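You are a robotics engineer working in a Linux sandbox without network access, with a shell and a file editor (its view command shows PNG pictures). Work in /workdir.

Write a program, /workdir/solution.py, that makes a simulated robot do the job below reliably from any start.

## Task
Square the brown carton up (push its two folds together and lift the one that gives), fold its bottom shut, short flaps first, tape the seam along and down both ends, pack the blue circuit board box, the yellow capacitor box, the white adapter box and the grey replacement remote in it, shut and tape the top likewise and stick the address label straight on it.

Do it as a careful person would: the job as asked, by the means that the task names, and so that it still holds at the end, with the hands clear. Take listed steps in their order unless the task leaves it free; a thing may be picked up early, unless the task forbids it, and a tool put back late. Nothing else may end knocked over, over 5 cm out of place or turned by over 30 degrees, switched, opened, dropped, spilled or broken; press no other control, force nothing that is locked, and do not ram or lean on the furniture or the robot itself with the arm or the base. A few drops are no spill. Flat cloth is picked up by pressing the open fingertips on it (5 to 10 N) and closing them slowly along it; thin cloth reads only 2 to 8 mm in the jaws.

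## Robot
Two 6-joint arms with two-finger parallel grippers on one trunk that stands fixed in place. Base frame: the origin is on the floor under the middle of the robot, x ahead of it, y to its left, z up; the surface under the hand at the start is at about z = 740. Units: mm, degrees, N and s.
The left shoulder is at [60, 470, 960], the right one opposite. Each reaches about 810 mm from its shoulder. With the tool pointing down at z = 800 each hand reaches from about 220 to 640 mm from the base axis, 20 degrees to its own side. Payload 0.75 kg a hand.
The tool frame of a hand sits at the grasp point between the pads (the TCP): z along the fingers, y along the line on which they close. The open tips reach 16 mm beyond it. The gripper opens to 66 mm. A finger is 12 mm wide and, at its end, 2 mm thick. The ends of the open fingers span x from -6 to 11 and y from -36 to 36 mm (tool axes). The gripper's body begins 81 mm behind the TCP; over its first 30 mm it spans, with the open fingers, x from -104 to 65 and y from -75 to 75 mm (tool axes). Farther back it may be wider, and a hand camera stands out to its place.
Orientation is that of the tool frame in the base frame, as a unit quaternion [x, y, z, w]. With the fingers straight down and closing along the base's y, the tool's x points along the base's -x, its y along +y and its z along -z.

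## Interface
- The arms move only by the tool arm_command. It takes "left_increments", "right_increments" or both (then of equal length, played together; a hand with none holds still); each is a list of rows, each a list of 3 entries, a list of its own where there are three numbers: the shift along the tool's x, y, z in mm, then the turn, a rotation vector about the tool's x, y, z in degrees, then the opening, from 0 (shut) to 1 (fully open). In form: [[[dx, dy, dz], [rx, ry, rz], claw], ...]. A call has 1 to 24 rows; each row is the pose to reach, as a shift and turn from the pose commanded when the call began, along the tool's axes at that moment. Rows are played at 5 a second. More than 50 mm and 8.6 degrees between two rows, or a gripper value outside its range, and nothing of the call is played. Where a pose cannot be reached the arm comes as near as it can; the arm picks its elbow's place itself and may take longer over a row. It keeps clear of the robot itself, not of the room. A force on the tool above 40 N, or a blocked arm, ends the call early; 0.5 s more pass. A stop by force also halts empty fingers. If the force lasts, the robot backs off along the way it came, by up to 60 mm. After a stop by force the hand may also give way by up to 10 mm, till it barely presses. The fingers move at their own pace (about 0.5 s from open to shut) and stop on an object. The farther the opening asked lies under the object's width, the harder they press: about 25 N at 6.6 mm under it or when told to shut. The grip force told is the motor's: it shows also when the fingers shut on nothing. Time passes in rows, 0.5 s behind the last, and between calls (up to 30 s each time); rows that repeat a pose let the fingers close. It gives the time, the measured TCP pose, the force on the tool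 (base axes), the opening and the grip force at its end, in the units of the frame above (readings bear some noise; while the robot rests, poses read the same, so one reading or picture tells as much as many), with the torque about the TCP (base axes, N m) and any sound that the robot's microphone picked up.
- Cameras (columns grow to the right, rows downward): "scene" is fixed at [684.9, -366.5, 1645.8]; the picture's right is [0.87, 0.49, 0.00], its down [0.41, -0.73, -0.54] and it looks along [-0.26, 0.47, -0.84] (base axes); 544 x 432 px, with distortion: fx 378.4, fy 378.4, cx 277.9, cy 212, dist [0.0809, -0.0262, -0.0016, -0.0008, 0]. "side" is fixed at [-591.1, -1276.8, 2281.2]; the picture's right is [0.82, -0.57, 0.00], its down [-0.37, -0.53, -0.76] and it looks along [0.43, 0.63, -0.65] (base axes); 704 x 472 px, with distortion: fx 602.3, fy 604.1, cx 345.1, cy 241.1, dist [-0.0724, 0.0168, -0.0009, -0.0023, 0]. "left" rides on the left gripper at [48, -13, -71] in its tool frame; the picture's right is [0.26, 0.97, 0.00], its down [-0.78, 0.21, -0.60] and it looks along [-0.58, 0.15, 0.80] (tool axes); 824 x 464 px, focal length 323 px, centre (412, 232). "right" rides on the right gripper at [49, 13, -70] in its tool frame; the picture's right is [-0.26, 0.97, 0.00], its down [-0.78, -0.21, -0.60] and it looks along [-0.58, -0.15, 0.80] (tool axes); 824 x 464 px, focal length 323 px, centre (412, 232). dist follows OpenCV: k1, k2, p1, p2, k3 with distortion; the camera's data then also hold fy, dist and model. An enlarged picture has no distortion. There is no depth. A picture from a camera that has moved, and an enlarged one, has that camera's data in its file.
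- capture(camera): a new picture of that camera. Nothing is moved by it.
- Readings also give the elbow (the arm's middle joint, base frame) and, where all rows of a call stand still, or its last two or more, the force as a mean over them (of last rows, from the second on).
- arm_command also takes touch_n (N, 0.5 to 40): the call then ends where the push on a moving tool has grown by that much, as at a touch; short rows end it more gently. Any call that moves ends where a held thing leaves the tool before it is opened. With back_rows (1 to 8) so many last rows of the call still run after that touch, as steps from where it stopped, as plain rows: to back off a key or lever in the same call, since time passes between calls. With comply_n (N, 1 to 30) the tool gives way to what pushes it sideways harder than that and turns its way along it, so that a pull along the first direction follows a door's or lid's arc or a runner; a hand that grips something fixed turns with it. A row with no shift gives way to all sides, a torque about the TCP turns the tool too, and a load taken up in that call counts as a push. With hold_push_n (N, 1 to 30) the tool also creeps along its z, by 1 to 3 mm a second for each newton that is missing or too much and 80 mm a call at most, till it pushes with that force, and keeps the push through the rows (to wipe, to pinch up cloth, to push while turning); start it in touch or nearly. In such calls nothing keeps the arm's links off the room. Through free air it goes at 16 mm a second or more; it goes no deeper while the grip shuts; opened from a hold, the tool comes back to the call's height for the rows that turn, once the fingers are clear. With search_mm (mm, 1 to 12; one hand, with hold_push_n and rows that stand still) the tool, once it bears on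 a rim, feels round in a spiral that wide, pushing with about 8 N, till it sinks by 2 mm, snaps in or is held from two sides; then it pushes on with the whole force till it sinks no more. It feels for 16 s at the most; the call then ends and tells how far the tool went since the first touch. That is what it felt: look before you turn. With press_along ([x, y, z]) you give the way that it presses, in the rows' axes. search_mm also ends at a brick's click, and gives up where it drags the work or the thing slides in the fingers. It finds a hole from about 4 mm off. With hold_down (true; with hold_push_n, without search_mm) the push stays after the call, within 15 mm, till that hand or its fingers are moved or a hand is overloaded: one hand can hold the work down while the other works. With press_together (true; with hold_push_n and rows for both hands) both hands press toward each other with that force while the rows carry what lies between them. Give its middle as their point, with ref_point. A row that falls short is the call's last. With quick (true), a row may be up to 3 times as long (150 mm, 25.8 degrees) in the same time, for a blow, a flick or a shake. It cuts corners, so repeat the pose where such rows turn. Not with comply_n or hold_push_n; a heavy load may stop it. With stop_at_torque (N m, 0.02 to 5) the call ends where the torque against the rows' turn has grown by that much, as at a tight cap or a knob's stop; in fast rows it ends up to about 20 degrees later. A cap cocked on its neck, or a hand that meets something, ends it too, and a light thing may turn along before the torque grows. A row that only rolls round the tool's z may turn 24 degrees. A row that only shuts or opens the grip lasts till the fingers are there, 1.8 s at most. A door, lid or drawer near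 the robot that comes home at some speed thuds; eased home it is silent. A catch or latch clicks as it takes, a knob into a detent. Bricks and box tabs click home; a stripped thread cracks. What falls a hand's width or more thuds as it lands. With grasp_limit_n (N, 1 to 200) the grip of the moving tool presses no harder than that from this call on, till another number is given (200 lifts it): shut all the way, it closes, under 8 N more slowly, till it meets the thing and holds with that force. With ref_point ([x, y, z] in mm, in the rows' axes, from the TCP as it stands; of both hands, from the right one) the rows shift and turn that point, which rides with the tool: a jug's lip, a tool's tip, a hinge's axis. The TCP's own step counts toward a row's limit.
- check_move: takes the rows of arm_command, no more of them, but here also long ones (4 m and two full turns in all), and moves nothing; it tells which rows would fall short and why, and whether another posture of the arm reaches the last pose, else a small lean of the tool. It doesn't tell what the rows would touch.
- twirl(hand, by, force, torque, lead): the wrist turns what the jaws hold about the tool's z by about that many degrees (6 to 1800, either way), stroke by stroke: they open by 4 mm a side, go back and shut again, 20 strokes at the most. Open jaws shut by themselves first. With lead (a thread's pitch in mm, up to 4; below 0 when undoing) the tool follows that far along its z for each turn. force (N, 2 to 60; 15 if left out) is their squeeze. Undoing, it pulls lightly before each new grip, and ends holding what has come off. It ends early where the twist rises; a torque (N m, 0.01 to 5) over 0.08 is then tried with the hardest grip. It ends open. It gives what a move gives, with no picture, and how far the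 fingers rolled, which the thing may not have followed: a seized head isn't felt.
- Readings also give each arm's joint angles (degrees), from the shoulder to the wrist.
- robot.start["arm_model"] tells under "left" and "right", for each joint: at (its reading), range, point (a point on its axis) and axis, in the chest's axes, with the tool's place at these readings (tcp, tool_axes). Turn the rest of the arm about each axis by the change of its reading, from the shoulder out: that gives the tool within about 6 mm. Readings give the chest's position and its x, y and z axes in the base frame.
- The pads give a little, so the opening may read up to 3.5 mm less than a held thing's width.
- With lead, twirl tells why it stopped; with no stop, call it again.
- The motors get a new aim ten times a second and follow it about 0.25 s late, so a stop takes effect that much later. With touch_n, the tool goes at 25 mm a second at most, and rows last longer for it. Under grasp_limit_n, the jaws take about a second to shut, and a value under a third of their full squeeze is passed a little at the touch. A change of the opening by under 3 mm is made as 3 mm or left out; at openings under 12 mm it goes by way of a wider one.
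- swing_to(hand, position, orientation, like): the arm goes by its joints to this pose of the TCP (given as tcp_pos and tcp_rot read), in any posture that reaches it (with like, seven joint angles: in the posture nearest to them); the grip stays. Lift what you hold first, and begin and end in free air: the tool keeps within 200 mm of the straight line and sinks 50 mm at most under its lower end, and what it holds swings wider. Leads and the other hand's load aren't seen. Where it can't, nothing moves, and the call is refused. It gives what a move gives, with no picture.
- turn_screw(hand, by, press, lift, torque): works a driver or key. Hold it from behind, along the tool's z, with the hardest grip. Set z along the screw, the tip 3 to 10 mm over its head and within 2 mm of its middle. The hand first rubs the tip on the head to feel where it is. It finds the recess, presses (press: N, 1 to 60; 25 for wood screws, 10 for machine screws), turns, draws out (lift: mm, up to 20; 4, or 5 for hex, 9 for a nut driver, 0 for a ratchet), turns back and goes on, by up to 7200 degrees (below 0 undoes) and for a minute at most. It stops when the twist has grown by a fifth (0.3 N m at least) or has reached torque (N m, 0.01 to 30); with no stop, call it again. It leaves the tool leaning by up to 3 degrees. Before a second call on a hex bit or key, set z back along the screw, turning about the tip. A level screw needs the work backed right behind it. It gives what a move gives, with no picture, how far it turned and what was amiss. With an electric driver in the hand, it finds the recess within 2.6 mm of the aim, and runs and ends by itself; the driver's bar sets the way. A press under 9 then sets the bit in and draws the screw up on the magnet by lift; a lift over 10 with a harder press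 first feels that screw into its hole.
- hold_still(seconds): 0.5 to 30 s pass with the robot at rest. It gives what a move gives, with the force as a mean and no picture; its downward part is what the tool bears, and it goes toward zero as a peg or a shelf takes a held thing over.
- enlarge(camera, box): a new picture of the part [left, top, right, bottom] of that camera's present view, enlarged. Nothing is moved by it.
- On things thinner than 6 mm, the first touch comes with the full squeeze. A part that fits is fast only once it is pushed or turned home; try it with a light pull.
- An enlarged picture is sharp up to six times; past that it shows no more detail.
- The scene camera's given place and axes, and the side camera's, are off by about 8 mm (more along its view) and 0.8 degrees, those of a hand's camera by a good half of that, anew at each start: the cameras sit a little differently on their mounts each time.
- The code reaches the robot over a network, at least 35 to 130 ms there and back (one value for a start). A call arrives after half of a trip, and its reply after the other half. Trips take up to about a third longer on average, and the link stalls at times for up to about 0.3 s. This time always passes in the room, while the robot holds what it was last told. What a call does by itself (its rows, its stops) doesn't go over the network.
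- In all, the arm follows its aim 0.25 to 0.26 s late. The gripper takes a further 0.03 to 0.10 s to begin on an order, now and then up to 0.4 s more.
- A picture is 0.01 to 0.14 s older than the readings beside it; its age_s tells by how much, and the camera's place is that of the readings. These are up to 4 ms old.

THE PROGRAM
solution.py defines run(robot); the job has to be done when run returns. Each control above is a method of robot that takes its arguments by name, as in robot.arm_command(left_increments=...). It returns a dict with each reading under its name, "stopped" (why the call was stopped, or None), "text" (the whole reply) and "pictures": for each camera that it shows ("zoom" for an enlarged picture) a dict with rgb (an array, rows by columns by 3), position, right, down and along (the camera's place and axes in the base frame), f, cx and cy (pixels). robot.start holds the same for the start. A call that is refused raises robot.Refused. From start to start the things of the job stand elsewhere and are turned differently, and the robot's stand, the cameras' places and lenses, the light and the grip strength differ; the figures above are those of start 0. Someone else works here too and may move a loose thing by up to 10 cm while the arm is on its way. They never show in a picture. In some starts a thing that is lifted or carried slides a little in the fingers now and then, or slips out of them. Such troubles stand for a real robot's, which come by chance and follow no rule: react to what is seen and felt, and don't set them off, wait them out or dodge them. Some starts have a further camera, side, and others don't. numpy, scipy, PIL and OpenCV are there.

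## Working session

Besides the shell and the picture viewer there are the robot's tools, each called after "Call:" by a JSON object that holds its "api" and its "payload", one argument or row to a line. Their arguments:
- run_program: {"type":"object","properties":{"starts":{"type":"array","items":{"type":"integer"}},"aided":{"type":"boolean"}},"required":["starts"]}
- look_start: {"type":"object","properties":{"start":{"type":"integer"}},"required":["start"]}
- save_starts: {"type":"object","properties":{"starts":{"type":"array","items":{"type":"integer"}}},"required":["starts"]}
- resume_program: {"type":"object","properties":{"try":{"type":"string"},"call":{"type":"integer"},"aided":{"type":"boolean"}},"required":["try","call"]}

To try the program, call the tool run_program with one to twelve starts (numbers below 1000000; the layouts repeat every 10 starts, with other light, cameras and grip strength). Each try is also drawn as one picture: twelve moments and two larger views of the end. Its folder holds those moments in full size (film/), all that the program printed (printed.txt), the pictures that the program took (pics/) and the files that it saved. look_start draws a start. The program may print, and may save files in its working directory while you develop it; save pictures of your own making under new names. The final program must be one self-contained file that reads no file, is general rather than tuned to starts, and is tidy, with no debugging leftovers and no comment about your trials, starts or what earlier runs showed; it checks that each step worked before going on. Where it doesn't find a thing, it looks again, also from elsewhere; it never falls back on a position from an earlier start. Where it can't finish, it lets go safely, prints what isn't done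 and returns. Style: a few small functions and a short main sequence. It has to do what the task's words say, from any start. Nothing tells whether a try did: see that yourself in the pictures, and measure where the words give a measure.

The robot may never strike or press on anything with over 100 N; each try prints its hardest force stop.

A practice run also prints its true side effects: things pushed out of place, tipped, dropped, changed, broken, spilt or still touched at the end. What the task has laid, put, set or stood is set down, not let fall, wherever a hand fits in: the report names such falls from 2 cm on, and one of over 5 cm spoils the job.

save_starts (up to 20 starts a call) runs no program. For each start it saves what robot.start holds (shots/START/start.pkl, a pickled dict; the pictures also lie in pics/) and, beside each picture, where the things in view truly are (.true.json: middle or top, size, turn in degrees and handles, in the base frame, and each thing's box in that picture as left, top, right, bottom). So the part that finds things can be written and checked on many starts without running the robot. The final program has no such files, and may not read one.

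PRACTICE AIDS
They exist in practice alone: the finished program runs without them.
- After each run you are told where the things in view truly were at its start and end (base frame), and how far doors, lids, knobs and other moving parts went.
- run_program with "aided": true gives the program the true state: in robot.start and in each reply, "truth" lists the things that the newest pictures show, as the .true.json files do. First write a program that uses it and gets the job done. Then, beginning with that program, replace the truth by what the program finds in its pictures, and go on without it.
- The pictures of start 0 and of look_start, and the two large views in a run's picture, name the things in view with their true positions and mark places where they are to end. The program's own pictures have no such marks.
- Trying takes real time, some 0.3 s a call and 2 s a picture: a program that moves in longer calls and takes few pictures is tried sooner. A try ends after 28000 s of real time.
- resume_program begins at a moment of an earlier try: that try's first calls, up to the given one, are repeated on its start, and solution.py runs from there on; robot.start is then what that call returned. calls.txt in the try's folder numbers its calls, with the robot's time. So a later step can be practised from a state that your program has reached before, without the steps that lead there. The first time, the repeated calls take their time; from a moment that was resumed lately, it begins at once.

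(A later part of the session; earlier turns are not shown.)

```bash
cd /workdir/dev; wc -l src/*.py x2.py dbg.py; cat x2.py
```

```text
  301 src/1_base.py
  133 src/2_see.py
  146 src/3_find.py
  146 src/4_gun.py
  330 src/5_carton.py
   13 x2.py
   76 dbg.py
 1145 total
def s_ends(bot):
    for _ in tries('ends', 2):
        if fold_ends(bot, put_box(bot, WORK_PLACE, ON_LEGS, OPEN), 145): break
def s_sides(bot):
    if not fold_sides(bot, see_box(bot, WORK_PLACE, ON_LEGS, (88, 88, 0, 0)), False): raise Trouble('sides')
def s_tape(bot):
    box = see_box(bot, WORK_PLACE, ON_LEGS, (88, 88, 55, 55)); hold_shut(bot, box); tape(bot, box)
def s_park(bot): park_gun(bot, *PARKING); rest(bot)
def s_flip(bot): turn_over(bot, see_box(bot, WORK_PLACE, ON_LEGS, SHUT))
def s_splay2(bot):
    splay_sides(bot, put_box(bot, WORK_PLACE, UPRIGHT, OPEN)); rest(bot); splay_ends(bot, see_box(bot, WORK_PLACE, UPRIGHT, (0, 0, -45, -45))); rest(bot)
def s_slide(bot): put_box(bot, PACK_PLACE, UPRIGHT, SPLAYED)
STAGES = [calibrate, clear_gun_away, open_carton, square_carton, stand_up, s_ends, s_sides, s_tape, s_park, s_flip, s_splay2, s_slide]
```

Call:
{"api": "run_program", "payload": {
  "starts": [2,5,6,7],
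  "aided": true
}}

```text
start 2: the program ran to its end; ended at 979 s after 453 calls; force stops 1, the hardest at 40 N; side effects: so gun is still touched; picture: runs/061_start2/film.png
truly, at the start (base frame, mm): blue circuit board box middle [407.0, 483.0, 753.0], turned -96.0 degrees; brown carton inside top [460.0, 241.0, 818.0], turned -111.0 degrees; yellow capacitor box middle [521.0, 541.0, 755.0], turned 51.0 degrees; white adapter box middle [526.0, 425.0, 757.0], turned -94.0 degrees; grey replacement remote middle [469.0, -316.0, 749.0], turned 173.0 degrees; address label middle [679.0, 530.0, 815.0], turned -93.0 degrees; brown carton right bottom flap middle [357.0, 82.0, 744.0], turned to -0.0 degrees (shut 90.0, open 0.0); brown carton back bottom flap middle [366.0, 116.0, 751.0], turned to 0.0 degrees (shut 90.0, open 0.0); brown carton right wall middle [436.0, 52.0, 744.0], turned to 2.0 degrees (shut 90.0, open 0.0); brown carton back wall middle [449.0, 85.0, 751.0], turned to 178.0 degrees (shut 90.0, open 0.0); brown carton back top flap middle [532.0, 53.0, 751.0], turned to 0.0 degrees (shut 90.0, open 0.0); brown carton front bottom flap middle [419.0, 256.0, 742.0], turned to 0.0 degrees (shut 90.0, open 0.0); red tape gun middle [502.0, -151.0, 769.0], turned 0.0 degrees; brown carton left bottom flap middle [435.0, 288.0, 748.0], turned to 0.0 degrees (shut 90.0, open 0.0); brown carton left wall middle [514.0, 258.0, 748.0], turned to 2.0 degrees (shut 90.0, open 0.0); brown carton front top flap middle [585.0, 193.0, 742.0], turned to 0.0 degrees (shut 90.0, open 0.0)
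truly, at the end (base frame, mm): brown carton middle [372.0, -125.0, 875.0], turned 155.0 degrees; blue circuit board box middle [407.0, 483.0, 753.0], turned -96.0 degrees; brown carton inside top [387.0, -94.0, 793.0], turned 155.0 degrees; yellow capacitor box middle [521.0, 541.0, 755.0], turned 51.0 degrees; white adapter box middle [526.0, 425.0, 757.0], turned -94.0 degrees; grey replacement remote middle [469.0, -316.0, 749.0], turned 173.0 degrees; address label middle [679.0, 530.0, 815.0], turned -93.0 degrees; green polish jar middle [372.0, -538.0, 769.0], turned -90.0 degrees; red screen brush middle [368.0, -478.0, 785.0], turned -90.0 degrees; brown carton right top flap middle [317.0, 25.0, 896.0], turned to 0.0 degrees (shut 90.0, open 0.0); brown carton back top flap middle [444.0, 35.0, 853.0], turned to 1.0 degrees (shut 90.0, open 0.0); brown carton front top flap middle [395.0, -76.0, 946.0], turned to -0.2 degrees (shut 90.0, open 0.0); brown carton right wall middle [296.0, -21.0, 829.0], turned to 88.7 degrees (shut 90.0, open 0.0); screen care caddy middle [552.0, -465.0, 755.0], turned -90.0 degrees; brown carton back wall middle [421.0, -13.0, 782.0], turned to 91.3 degrees (shut 90.0, open 0.0)
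truly, parts that move: brown carton right bottom flap turns from 90 (shut) to 0 (open) degrees: -0 at the start, -0 to 152.2 on the way, 89.3 at the end; brown carton back bottom flap turns from 90 (shut) to 0 (open) degrees: 0 at the start, -2.8 to 90.4 on the way, 52.5 at the end; brown carton right wall turns from 90 (shut) to 0 (open) degrees: 2 at the start, 2 to 135 on the way, 88.7 at the end; brown carton back wall turns from 90 (shut) to 0 (open) degrees: 178 at the start, 45 to 178 on the way, 91.3 at the end; brown carton back top flap turns from 90 (shut) to 0 (open) degrees: 0 at the start, -4.8 to 3.2 on the way, 1 at the end; brown carton front bottom flap turns from 90 (shut) to 0 (open) degrees: 0 at the start, -1.5 to 90.4 on the way, 52.5 at the end; brown carton left bottom flap turns from 90 (shut) to 0 (open) degrees: 0 at the start, -1.2 to 143.2 on the way, 88 at the end; brown carton left wall turns from 90 (shut) to 0 (open) degrees: 2 at the start, 2 to 135 on the way, 88.7 at the end
TROUBLE at stage 10 978.8 the carton cannot be carried to its place ['s_splay2', 'put_box']

start 5: the program ran to its end; ended at 920 s after 409 calls; force stops 0; side effects: so gun is still touched; picture: runs/061_start5/film.png
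truly, at the start (base frame, mm): brown carton middle [492.0, 212.0, 742.0], turned -87.0 degrees; blue circuit board box middle [491.0, 545.0, 753.0], turned 180.0 degrees; brown carton inside top [447.0, 209.0, 818.0], turned -87.0 degrees; yellow capacitor box middle [353.0, 436.0, 755.0], turned 43.0 degrees; white adapter box middle [509.0, 401.0, 757.0], turned -34.0 degrees; grey replacement remote middle [486.0, -249.0, 749.0], turned -179.0 degrees; address label middle [653.0, 466.0, 815.0], turned -111.0 degrees; brown carton back bottom flap middle [411.0, 57.0, 751.0], turned to 0.0 degrees (shut 90.0, open 0.0); brown carton front bottom flap middle [403.0, 207.0, 742.0], turned to 0.0 degrees (shut 90.0, open 0.0); brown carton back wall middle [500.0, 62.0, 751.0], turned to 178.0 degrees (shut 90.0, open 0.0); brown carton left bottom flap middle [405.0, 242.0, 748.0], turned to 0.0 degrees (shut 90.0, open 0.0); red tape gun middle [462.0, -117.0, 769.0], turned 9.0 degrees; brown carton left wall middle [490.0, 247.0, 748.0], turned to 2.0 degrees (shut 90.0, open 0.0); brown carton back top flap middle [588.0, 67.0, 751.0], turned to 0.0 degrees (shut 90.0, open 0.0); brown carton right top flap middle [586.0, 31.0, 744.0], turned to -0.0 degrees (shut 90.0, open 0.0); brown carton left top flap middle [575.0, 251.0, 748.0], turned to 0.0 degrees (shut 90.0, open 0.0)
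truly, at the end (base frame, mm): brown carton middle [375.0, -110.0, 782.0], turned 142.0 degrees; blue circuit board box middle [491.0, 545.0, 753.0], turned 180.0 degrees; brown carton inside top [428.0, -40.0, 793.0], turned 142.0 degrees; yellow capacitor box middle [353.0, 436.0, 755.0], turned 43.0 degrees; white adapter box middle [509.0, 401.0, 757.0], turned -34.0 degrees; grey replacement remote middle [486.0, -250.0, 749.0], turned -178.0 degrees; address label middle [653.0, 466.0, 815.0], turned -111.0 degrees; brown carton back top flap middle [413.0, -55.0, 946.0], turned to 1.1 degrees (shut 90.0, open 0.0); brown carton back wall middle [447.0, -12.0, 876.0], turned to 91.1 degrees (shut 90.0, open 0.0); brown carton right top flap middle [290.0, -33.0, 896.0], turned to 0.0 degrees (shut 90.0, open 0.0); brown carton back bottom flap middle [460.0, 5.0, 799.0], turned to 52.6 degrees (shut 90.0, open 0.0); brown carton right wall middle [322.0, 8.0, 829.0], turned to 88.9 degrees (shut 90.0, open 0.0); brown carton right bottom flap middle [370.0, 8.0, 792.0], turned to 89.3 degrees (shut 90.0, open 0.0); brown carton left top flap middle [468.0, -170.0, 896.0], turned to -0.0 degrees (shut 90.0, open 0.0); brown carton left bottom flap middle [487.0, -83.0, 790.0], turned to 87.9 degrees (shut 90.0, open 0.0); brown carton left wall middle [499.0, -129.0, 829.0], turned to 88.9 degrees (shut 90.0, open 0.0)
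truly, parts that move: brown carton back bottom flap turns from 90 (shut) to 0 (open) degrees: 0 at the start, -2.6 to 90.4 on the way, 52.6 at the end; brown carton front bottom flap turns from 90 (shut) to 0 (open) degrees: 0 at the start, -1.5 to 90.4 on the way, 52.4 at the end; brown carton back wall turns from 90 (shut) to 0 (open) degrees: 178 at the start, 45 to 178 on the way, 91.1 at the end; brown carton left bottom flap turns from 90 (shut) to 0 (open) degrees: 0 at the start, -0.8 to 142.4 on the way, 87.9 at the end; brown carton left wall turns from 90 (shut) to 0 (open) degrees: 2 at the start, 2 to 135 on the way, 88.9 at the end; brown carton back top flap turns from 90 (shut) to 0 (open) degrees: 0 at the start, -1 to 1.6 on the way, 1.1 at the end; brown carton right top flap turns from 90 (shut) to 0 (open) degrees: -0 at the start, -0 to -0 on the way, 0 at the end; brown carton left top flap turns from 90 (shut) to 0 (open) degrees: 0 at the start, 0 to 0 on the way, -0 at the end
TROUBLE at stage 10 919.5 the left hand cannot reach [504.  53. 844.] ['s_splay2', 'put_box', 'close_in', 'travel', 'go', 'move', 'plan']

start 6: the program ran to its end; ended at 1259 s after 533 calls; force stops 2, the hardest at 40 N; side effects: so gun is still touched; picture: runs/061_start6/film.png
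truly, at the start (base frame, mm): brown carton middle [522.0, 225.0, 742.0], turned -96.0 degrees; blue circuit board box middle [369.0, 466.0, 753.0], turned -83.0 degrees; brown carton inside top [478.0, 229.0, 818.0], turned -96.0 degrees; yellow capacitor box middle [471.0, 470.0, 755.0], turned -104.0 degrees; white adapter box middle [558.0, 489.0, 757.0], turned -82.0 degrees; grey replacement remote middle [599.0, -285.0, 749.0], turned -13.0 degrees; address label middle [665.0, 526.0, 815.0], turned -114.0 degrees; brown carton back bottom flap middle [419.0, 84.0, 751.0], turned to 0.0 degrees (shut 90.0, open 0.0); brown carton right bottom flap middle [420.0, 49.0, 744.0], turned to -0.0 degrees (shut 90.0, open 0.0); brown carton right wall middle [504.0, 40.0, 744.0], turned to 2.0 degrees (shut 90.0, open 0.0); brown carton back wall middle [508.0, 76.0, 751.0], turned to 178.0 degrees (shut 90.0, open 0.0); brown carton front bottom flap middle [434.0, 233.0, 742.0], turned to 0.0 degrees (shut 90.0, open 0.0); brown carton left bottom flap middle [441.0, 268.0, 748.0], turned to 0.0 degrees (shut 90.0, open 0.0); red tape gun middle [512.0, -129.0, 769.0], turned -13.0 degrees; brown carton right top flap middle [589.0, 32.0, 744.0], turned to -0.0 degrees (shut 90.0, open 0.0); brown carton back top flap middle [596.0, 67.0, 751.0], turned to 0.0 degrees (shut 90.0, open 0.0)
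truly, at the end (base frame, mm): brown carton middle [375.0, -5.0, 876.0], turned 161.0 degrees; blue circuit board box middle [369.0, 466.0, 753.0], turned -83.0 degrees; brown carton inside top [386.0, 27.0, 794.0], turned 161.0 degrees; yellow capacitor box middle [471.0, 470.0, 755.0], turned -104.0 degrees; white adapter box middle [558.0, 489.0, 757.0], turned -82.0 degrees; grey replacement remote middle [599.0, -285.0, 749.0], turned -13.0 degrees; address label middle [665.0, 526.0, 815.0], turned -114.0 degrees; brown carton right top flap middle [301.0, 139.0, 896.0], turned to -1.3 degrees (shut 90.0, open 0.0); brown carton back top flap middle [425.0, 164.0, 851.0], turned to -1.0 degrees (shut 90.0, open 0.0); brown carton front top flap middle [393.0, 47.0, 946.0], turned to 1.3 degrees (shut 90.0, open 0.0); green polish jar middle [372.0, -538.0, 769.0], turned -90.0 degrees; red screen brush middle [368.0, -478.0, 785.0], turned -90.0 degrees; brown carton left top flap middle [514.0, 67.0, 896.0], turned to 0.0 degrees (shut 90.0, open 0.0); brown carton right wall middle [285.0, 89.0, 829.0], turned to 87.4 degrees (shut 90.0, open 0.0); brown carton back wall middle [408.0, 112.0, 782.0], turned to 92.6 degrees (shut 90.0, open 0.0); brown carton right bottom flap middle [313.0, 51.0, 791.0], turned to 89.4 degrees (shut 90.0, open 0.0)
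truly, parts that move: brown carton back bottom flap turns from 90 (shut) to 0 (open) degrees: 0 at the start, -2.7 to 90.5 on the way, 52.2 at the end; brown carton right bottom flap turns from 90 (shut) to 0 (open) degrees: -0 at the start, -0 to 153.5 on the way, 89.4 at the end; brown carton right wall turns from 90 (shut) to 0 (open) degrees: 2 at the start, 2 to 135 on the way, 87.4 at the end; brown carton back wall turns from 90 (shut) to 0 (open) degrees: 178 at the start, 45 to 178 on the way, 92.6 at the end; brown carton front bottom flap turns from 90 (shut) to 0 (open) degrees: 0 at the start, -1.5 to 90.6 on the way, 52.6 at the end; brown carton left bottom flap turns from 90 (shut) to 0 (open) degrees: 0 at the start, 0 to 143.4 on the way, 88.8 at the end; brown carton right top flap turns from 90 (shut) to 0 (open) degrees: -0 at the start, -1.7 to -0 on the way, -1.3 at the end; brown carton back top flap turns from 90 (shut) to 0 (open) degrees: 0 at the start, -1.8 to 6 on the way, -1 at the end

start 7: the program ran to its end; ended at 847 s after 320 calls; force stops 8, the hardest at 43 N; side effects: so gun is still touched; picture: runs/061_start7/film.png
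truly, at the start (base frame, mm): brown carton middle [452.0, 243.0, 742.0], turned -83.0 degrees; blue circuit board box middle [336.0, 538.0, 753.0], turned 1.0 degrees; brown carton inside top [408.0, 238.0, 818.0], turned -83.0 degrees; yellow capacitor box middle [385.0, 432.0, 755.0], turned 24.0 degrees; white adapter box middle [535.0, 427.0, 757.0], turned -117.0 degrees; grey replacement remote middle [392.0, -286.0, 749.0], turned -144.0 degrees; address label middle [645.0, 498.0, 815.0], turned -76.0 degrees; brown carton back bottom flap middle [382.0, 84.0, 751.0], turned to 0.0 degrees (shut 90.0, open 0.0); brown carton right bottom flap middle [390.0, 50.0, 744.0], turned to -0.0 degrees (shut 90.0, open 0.0); brown carton back wall middle [470.0, 95.0, 751.0], turned to 178.0 degrees (shut 90.0, open 0.0); brown carton right wall middle [475.0, 60.0, 744.0], turned to 2.0 degrees (shut 90.0, open 0.0); red tape gun middle [439.0, -129.0, 769.0], turned -5.0 degrees; brown carton front bottom flap middle [364.0, 233.0, 742.0], turned to 0.0 degrees (shut 90.0, open 0.0); brown carton left bottom flap middle [364.0, 268.0, 748.0], turned to 0.0 degrees (shut 90.0, open 0.0); brown carton left wall middle [448.0, 278.0, 748.0], turned to 2.0 degrees (shut 90.0, open 0.0); brown carton right top flap middle [559.0, 70.0, 744.0], turned to -0.0 degrees (shut 90.0, open 0.0)
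truly, at the end (base frame, mm): blue circuit board box middle [336.0, 538.0, 753.0], turned 1.0 degrees; brown carton inside top [399.0, 203.0, 818.0], turned -91.0 degrees; yellow capacitor box middle [385.0, 432.0, 755.0], turned 24.0 degrees; white adapter box middle [535.0, 427.0, 757.0], turned -117.0 degrees; grey replacement remote middle [392.0, -286.0, 749.0], turned -144.0 degrees; address label middle [645.0, 498.0, 815.0], turned -76.0 degrees; green polish jar middle [322.0, -538.0, 769.0], turned -90.0 degrees; red screen brush middle [318.0, -478.0, 785.0], turned -90.0 degrees; brown carton left bottom flap middle [360.0, 243.0, 769.0], turned to 0.1 degrees (shut 90.0, open 0.0); brown carton left wall middle [444.0, 242.0, 769.0], turned to 18.5 degrees (shut 90.0, open 0.0); brown carton left top flap middle [529.0, 241.0, 769.0], turned to 0.8 degrees (shut 90.0, open 0.0); brown carton front bottom flap middle [355.0, 203.0, 742.0], turned to 0.5 degrees (shut 90.0, open 0.0); brown carton back bottom flap middle [354.0, 61.0, 793.0], turned to 0.2 degrees (shut 90.0, open 0.0); brown carton front top flap middle [533.0, 201.0, 742.0], turned to 0.0 degrees (shut 90.0, open 0.0); brown carton back wall middle [442.0, 60.0, 793.0], turned to 161.5 degrees (shut 90.0, open 0.0); screen care caddy middle [502.0, -465.0, 755.0], turned -90.0 degrees
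truly, parts that move: brown carton back bottom flap turns from 90 (shut) to 0 (open) degrees: 0 at the start, 0 to 0.2 on the way, 0.2 at the end; brown carton right bottom flap turns from 90 (shut) to 0 (open) degrees: -0 at the start, -0 to 1.1 on the way, 0.2 at the end; brown carton back wall turns from 90 (shut) to 0 (open) degrees: 178 at the start, 90.3 to 178 on the way, 161.5 at the end; brown carton right wall turns from 90 (shut) to 0 (open) degrees: 2 at the start, 2 to 89.7 on the way, 18.5 at the end; brown carton front bottom flap turns from 90 (shut) to 0 (open) degrees: 0 at the start, 0 to 1.1 on the way, 0.5 at the end; brown carton left bottom flap turns from 90 (shut) to 0 (open) degrees: 0 at the start, 0 to 0.1 on the way, 0.1 at the end; brown carton left wall turns from 90 (shut) to 0 (open) degrees: 2 at the start, 2 to 89.7 on the way, 18.5 at the end; brown carton right top flap turns from 90 (shut) to 0 (open) degrees: -0 at the start, -0 to 1.1 on the way, 0.1 at the end
TROUBLE at stage 3 847.1 the carton does not stay square ['square_carton']
```

```bash
cd /workdir/dev; cat src/1_base.py
```

```text
"""Squares up a flat carton, shuts and tapes its bottom, packs it, shuts and tapes its top and labels it.

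Units are mm, degrees, N and s; poses are in the base frame. The arms and cameras are first calibrated
against each other. Every later step finds its work in fresh pictures and is checked before the next.
"""
import itertools
import re
from collections import namedtuple

import cv2
import numpy as np
from numpy.linalg import norm
from scipy.optimize import least_squares
from scipy.spatial.transform import Rotation

X, Y, Z = np.eye(3)
TABLE = 740


class Trouble(Exception):
    """A step has failed."""


class Blocked(Trouble):
    """A hand has met something in its way."""


# ---------------------------------------------------------------- geometry

def vec(*values):
    return np.array(values if len(values) > 1 else values[0], float)


def unit(v):
    return v / norm(v)


def sin(angle):
    return np.sin(np.radians(angle))


def cos(angle):
    return np.cos(np.radians(angle))


def turn(rotvec):
    return Rotation.from_rotvec(rotvec, degrees=True).as_matrix()


def rotvec(R):
    return Rotation.from_matrix(R).as_rotvec(degrees=True)


def heading(azimuth):
    return vec(cos(azimuth), sin(azimuth), 0)


def azimuth(v):
    return np.degrees(np.arctan2(v[1], v[0]))


def frame(z, x):
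    """Axes with the given z, and x as near as can be to the given one."""
    y = unit(np.cross(z, x))
    return np.column_stack([np.cross(y, unit(z)), y, unit(z)])


def leaning(toward, angle):
    """Tool axes with the fingers down and leaning toward a level direction; the jaws close across it."""
    return frame(toward * sin(angle) - Z * cos(angle), -toward * cos(angle) - Z * sin(angle))


# ---------------------------------------------------------------- arms

SHOULDER = {'left': vec(60, 470, 960), 'right': vec(60, -470, 960)}
MIRROR = {'left': vec(-1, 1, 1, -1, 1, -1), 'right': np.ones(6)}
UPPER_ARM, FOREARM, HAND, TIP = vec(60, 0, 300), 300, 200, 16
LOWEST, HIGHEST = vec(-175, -104, 2, -175, 0, -175), vec(175, 70, 178, 175, 126, 175)
STIFFNESS = vec(2.7, 4.6, 4.0, 1.3, 4.0, 0.25)    # N m per degree
JAWS = 66

Way = namedtuple('Way', 'p R claw push', defaults=(None,) * 4)    # what is None stays as it is


def forward(side, q):
    """The joints' places and axes, and the tool's place and axes, at joint angles q."""
    places, axes, p, R = [], [], SHOULDER[side], np.eye(3)
    links = (0 * Z, UPPER_ARM, 0 * Z, FOREARM * Z, 0 * Z, HAND * Z)
    for angle, axis, link in zip(q, vec(Z, Y, Y, Z, Y, Z) * MIRROR[side][:, None], links):
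        places.append(p)
        axes.append(R @ axis)
        R = R @ turn(axis * angle)
        p = p + R @ link
    return vec(places), vec(axes), p, R


def inverse(side, p, R):
    """Joint angles, elbow up and wrist bent forward, for a pose of the tool; the arm stretches if it is too far."""
    def corner(a, b, opposite):
        return np.degrees(np.arccos(np.clip((a * a + b * b - opposite ** 2) / (2 * a * b), -1, 1)))
    wrist, upper, bent = p - R[:, 2] * HAND - SHOULDER[side], norm(UPPER_ARM), azimuth(UPPER_ARM[[2, 0]])
    q1 = azimuth(wrist)
    q2 = azimuth((wrist[2], norm(wrist[:2]))) - corner(upper, norm(wrist), FOREARM) - bent
    q3 = 180 - corner(upper, FOREARM, norm(wrist)) + bent
    M = (turn(Z * q1) @ turn(Y * (q2 + q3))).T @ R
    return vec(q1, q2, q3, azimuth(M[:, 2]), azimuth((M[2, 2], norm(M[2, :2]))), azimuth(M[2] * (-1, 1, 1))) * MIRROR[side]


def true_pose(side, q, fault):
    """Where the tool is when the motors read q; fault holds the joints' offsets and the shoulder's shift and tilt."""
    p, R = forward(side, q + fault[:6])[2:]
    tilt = turn([*fault[9:11], 0])
    return SHOULDER[side] + fault[6:9] + tilt @ (p - SHOULDER[side]), tilt @ R


class Arm:
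    """What one arm has been asked to do, and the order that makes its soft joints do that."""

    def __init__(self, side):
        self.side, self.fault, self.claw = side, np.zeros(17), 1
        self.weight, self.lever, self.adrift = 0, np.zeros(3), False

    def restart(self, q, sent):
        self.q, self.sent, self.push = q, sent, np.zeros(3)
        self.p, self.R = true_pose(self.side, q, self.fault)
        self.sense, self.trim = np.zeros(6), np.zeros(6)

    def joints(self, p, R):
        back, base = turn([*self.fault[9:11], 0]).T, SHOULDER[self.side]
        return inverse(self.side, base + back @ (p - base - self.fault[6:9]), back @ R) - self.fault[:6]

    def order(self, p, R, claw, push, share):
        """The pose to command so that the tool gets to p, R and pushes there, given sag and friction."""
        q = self.joints(p, R)
        if np.abs(q - self.q).max() > 60 or (q < LOWEST - 8).any() or (q > HIGHEST + 8).any():
            raise Trouble(f'the {self.side} hand cannot reach {p.round()}')
        self.sense = np.clip(self.sense + (q - self.q) / 0.15, -1, 1)
        self.p, self.R, self.q, self.claw, self.push = p, R, q, claw, push
        places, axes, tool, _ = forward(self.side, q)
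        spans = np.diff([*places[[1, 2, 4]], tool], axis=0) @ heading(azimuth(places[4] - places[0])) / 300
        sag = vec(0, 0.15 + spans @ (0.98, 0.7, 0.38), 0.28, 0, 0, 0)
        friction = vec(0.16, max(0.4, 0.6 + spans @ (0.36, 0.29, 0)), 0.42, 0.17, 0.24, 0.17)
        moments = np.cross(tool + R @ self.lever - places, push * share) + np.cross(tool - places, Z * self.weight)
        aim = q - sag + 0.9 * friction * self.sense + self.trim + (moments * axes).sum(1) / 1000 / STIFFNESS
        return (*forward(self.side, np.clip(aim, LOWEST + 1, HIGHEST - 1))[2:], claw)


def between(start, end, k):
    return start[0] + (end[0] - start[0]) * k, start[1] @ turn(rotvec(start[1].T @ end[1]) * k)


def steps_needed(start, end, shift, angle):
    return int(max(norm(end[0] - start[0]) / shift, norm(rotvec(start[1].T @ end[1])) / angle)) + 1


class Bot:
    """Moves the hands by true poses and takes calibrated pictures."""

    def __init__(self, robot):
        self.robot, self.reply, self.scene_fault = robot, robot.start, np.zeros(6)
        self.arm = {side: Arm(side) for side in SHOULDER}
        self.restart()
        self.lens = {name: View(robot.start['pictures'][name]) for name in ('scene', *SHOULDER)}
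        for side, arm in self.arm.items():
            self.lens[side] = self.lens[side].seen_from(*arm.sent)

    def restart(self):
        for side, arm in self.arm.items():
            R = Rotation.from_quat(self.reply[side + '_tcp_rot']).as_matrix()
            arm.restart(self.angles(side), (vec(self.reply[side + '_tcp_pos']), R))

    def angles(self, side):
        return np.delete(self.reply[side + '_joint angles'], 2)

    def pose(self, side):
        return true_pose(side, self.angles(side), self.arm[side].fault)

    def width(self, side):
        return self.reply[side + '_width']

    def move(self, ways, step=30, swing=6):
        """Lead each hand through its list of ways, in step with the other; where a push gets too hard, ease it."""
        arms, legs = [self.arm[side] for side in ways], list(zip(*ways.values()))
        for share in (1, 0.5, 0):
            rows, ends = self.plan(arms, legs, share, step, swing)
            done = self.play(arms, rows)
            if done == len(rows):
                return
            legs = ends[done][0]
            if not ends[done][1]:
                break
        raise Blocked(f'the {" or ".join(ways)} hand is blocked')

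    def plan(self, arms, legs, share, step, swing):
        """The rows of orders, and for each the legs that are left and whether a push is meant there."""
        rows, ends = [[arm.sent for arm in arms]], []
        for n, leg in enumerate(legs):
            starts = [Way(arm.p, arm.R, arm.claw, arm.push) for arm in arms]
            idle = [start if way.p is None else start._replace(push=0 * Z) for start, way in zip(starts, leg)]
            goals = [Way(*(old if new is None else new for old, new in zip(*pair))) for pair in zip(idle, leg)]
            count = max(max(steps_needed(a, b, step, swing), int(norm(b.push - a.push) / 4)) for a, b in zip(starts, goals))
            for k in np.arange(1, count + 1) / count:
                last = rows[-1]
                orders = [arm.order(*between(a, b, k), b.claw, a.push + (b.push - a.push) * k, share)
                          for arm, a, b in zip(arms, starts, goals)]
                parts = max(steps_needed(a, b, 49, 8.5) for a, b in zip(last, orders))
                rows += [[(*between(a, b, (i + 1) / parts), b[2]) for a, b in zip(last, orders)] for i in range(parts)]
                ends += [([goals] + legs[n + 1:], any(way.push.any() for way in starts + goals))] * parts
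        return rows[1:], ends

    def play(self, arms, rows):
        """The number of rows that were played to their end."""
        for first in range(0, len(rows), 24):
            increments = {}
            for arm, poses in zip(arms, zip(*rows[first:first + 24])):
                (p0, R0), arm.sent = arm.sent, poses[-1][:2]
                increments[arm.side + '_increments'] = [
                    [((p - p0) @ R0).tolist(), rotvec(R0.T @ R).tolist(), float(claw)] for p, R, claw in poses]
            self.reply = self.robot.arm_command(**increments)
            for arm in arms:
                arm.adrift |= arm.side + ' hand out of reach' in self.reply['text']
            if self.reply['stopped']:
                self.restart()
                row = re.search(r'row (\d+)', self.reply['stopped'])
                return min(first + (int(row[1]) if row else 24), len(rows)) - 1
        return len(rows)

    def go(self, side, *ways, **pace):
        return self.move({side: ways}, **pace)

    def both(self, *pairs, **pace):
        return self.move(dict(zip(SHOULDER, zip(*pairs))), **pace)

    def shift(self, side, *shifts, **pace):
        return self.go(side, *[Way(self.arm[side].p + shift) for shift in shifts], **pace)

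    def grasp(self, side, claw=0):
        """Shut or open the jaws, and tell how far apart they end."""
        self.go(side, Way(claw=claw), *[Way()] * 4)
        return self.width(side)

    def settle(self, *sides):
        """In free air, take out what the model of sag and friction has missed."""
        for side in sides * 2:
            arm = self.arm[side]
            if norm(self.pose(side)[0] - arm.p) > 1.5:
                miss = arm.q - self.angles(side)
                clear = np.abs(miss) > 0.1
                arm.trim = np.clip(arm.trim + clear * miss * np.where(miss * arm.sense > 0, 1, 0.3), -2, 2)
                arm.sense = np.where(clear, np.sign(miss), arm.sense)
                self.go(side, Way())

    def travel(self, side, way, height=1030):
        """Up to a safe height, over by the joints, and down to the way."""
        def raised(p, R):
            p = vec(p[0], p[1], max(p[2], height))
            wrist = p - R[:, 2] * HAND - SHOULDER[side]
            return p - heading(azimuth(wrist)) * max(0, norm(wrist[:2]) - np.sqrt(565 ** 2 - wrist[2] ** 2)), R
        arm = self.arm[side]
        q0, q1 = arm.joints(*raised(arm.p, arm.R)), arm.joints(*raised(way.p, way.R))
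        shares = np.linspace(0, 1, int(np.abs(q1 - q0).max() / 5) + 2)
        over = [Way(*raised(*true_pose(side, q0 + (q1 - q0) * k, arm.fault))) for k in shares]
        arm.trim = np.zeros(6)
        self.go(side, *over, Way(claw=way.claw), step=40, swing=8)
        if arm.adrift:
            self.reply = self.robot.swing_to(hand=side, position=arm.sent[0].tolist(), like=np.insert(arm.q, 2, 0).tolist(),
                                             orientation=Rotation.from_matrix(arm.sent[1]).as_quat().tolist())
            arm.adrift = False
        return self.go(side, way, step=40, swing=8)

    def wait(self, seconds):
        for _ in range(seconds // 15):
            self.reply = self.robot.hold_still(seconds=15)

    def level(self, height):
        """The calibration leaves all heights open by a common amount; take that much off them."""
        self.scene_fault[2] -= height
        for arm in self.arm.values():
            arm.fault[8] -= height
            arm.p = arm.p - Z * height

    def camera(self, name):
        """Where a camera is told to be and where it truly is, both as a frame that its lens is fixed in."""
        if name == 'scene':
            told = self.lens[name].place
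            return (told, np.eye(3)), (told + self.scene_fault[:3], turn(self.scene_fault[3:]))
        (p, R), fault = self.pose(name), self.arm[name].fault
        return forward(name, self.angles(name))[2:], (p + R @ fault[11:14], R @ turn(fault[14:]))

    def look(self, name, middle, radius):
        """An enlarged view of a ball in space, or None if that camera does not see its middle."""
        told, true = self.camera(name)
        lens = self.lens[name] if name == 'scene' else self.lens[name].moved_to(*true)
        size = vec(lens.rgb.shape[1::-1])
        spot, depth = lens.project(middle), lens.depth(middle)
        if depth < 30 or (spot < 0).any() or (spot > size).any():
            return None
        half = np.clip(lens.f * radius / depth, size[0] / 12, size / 2)
        spot = np.clip(spot, half, size - half)
        box = [int(v) for v in (*(spot - half), *(spot + half))]
        return View(self.robot.enlarge(camera=name, box=box)['pictures']['zoom']).seen_from(*told).moved_to(*true)
```

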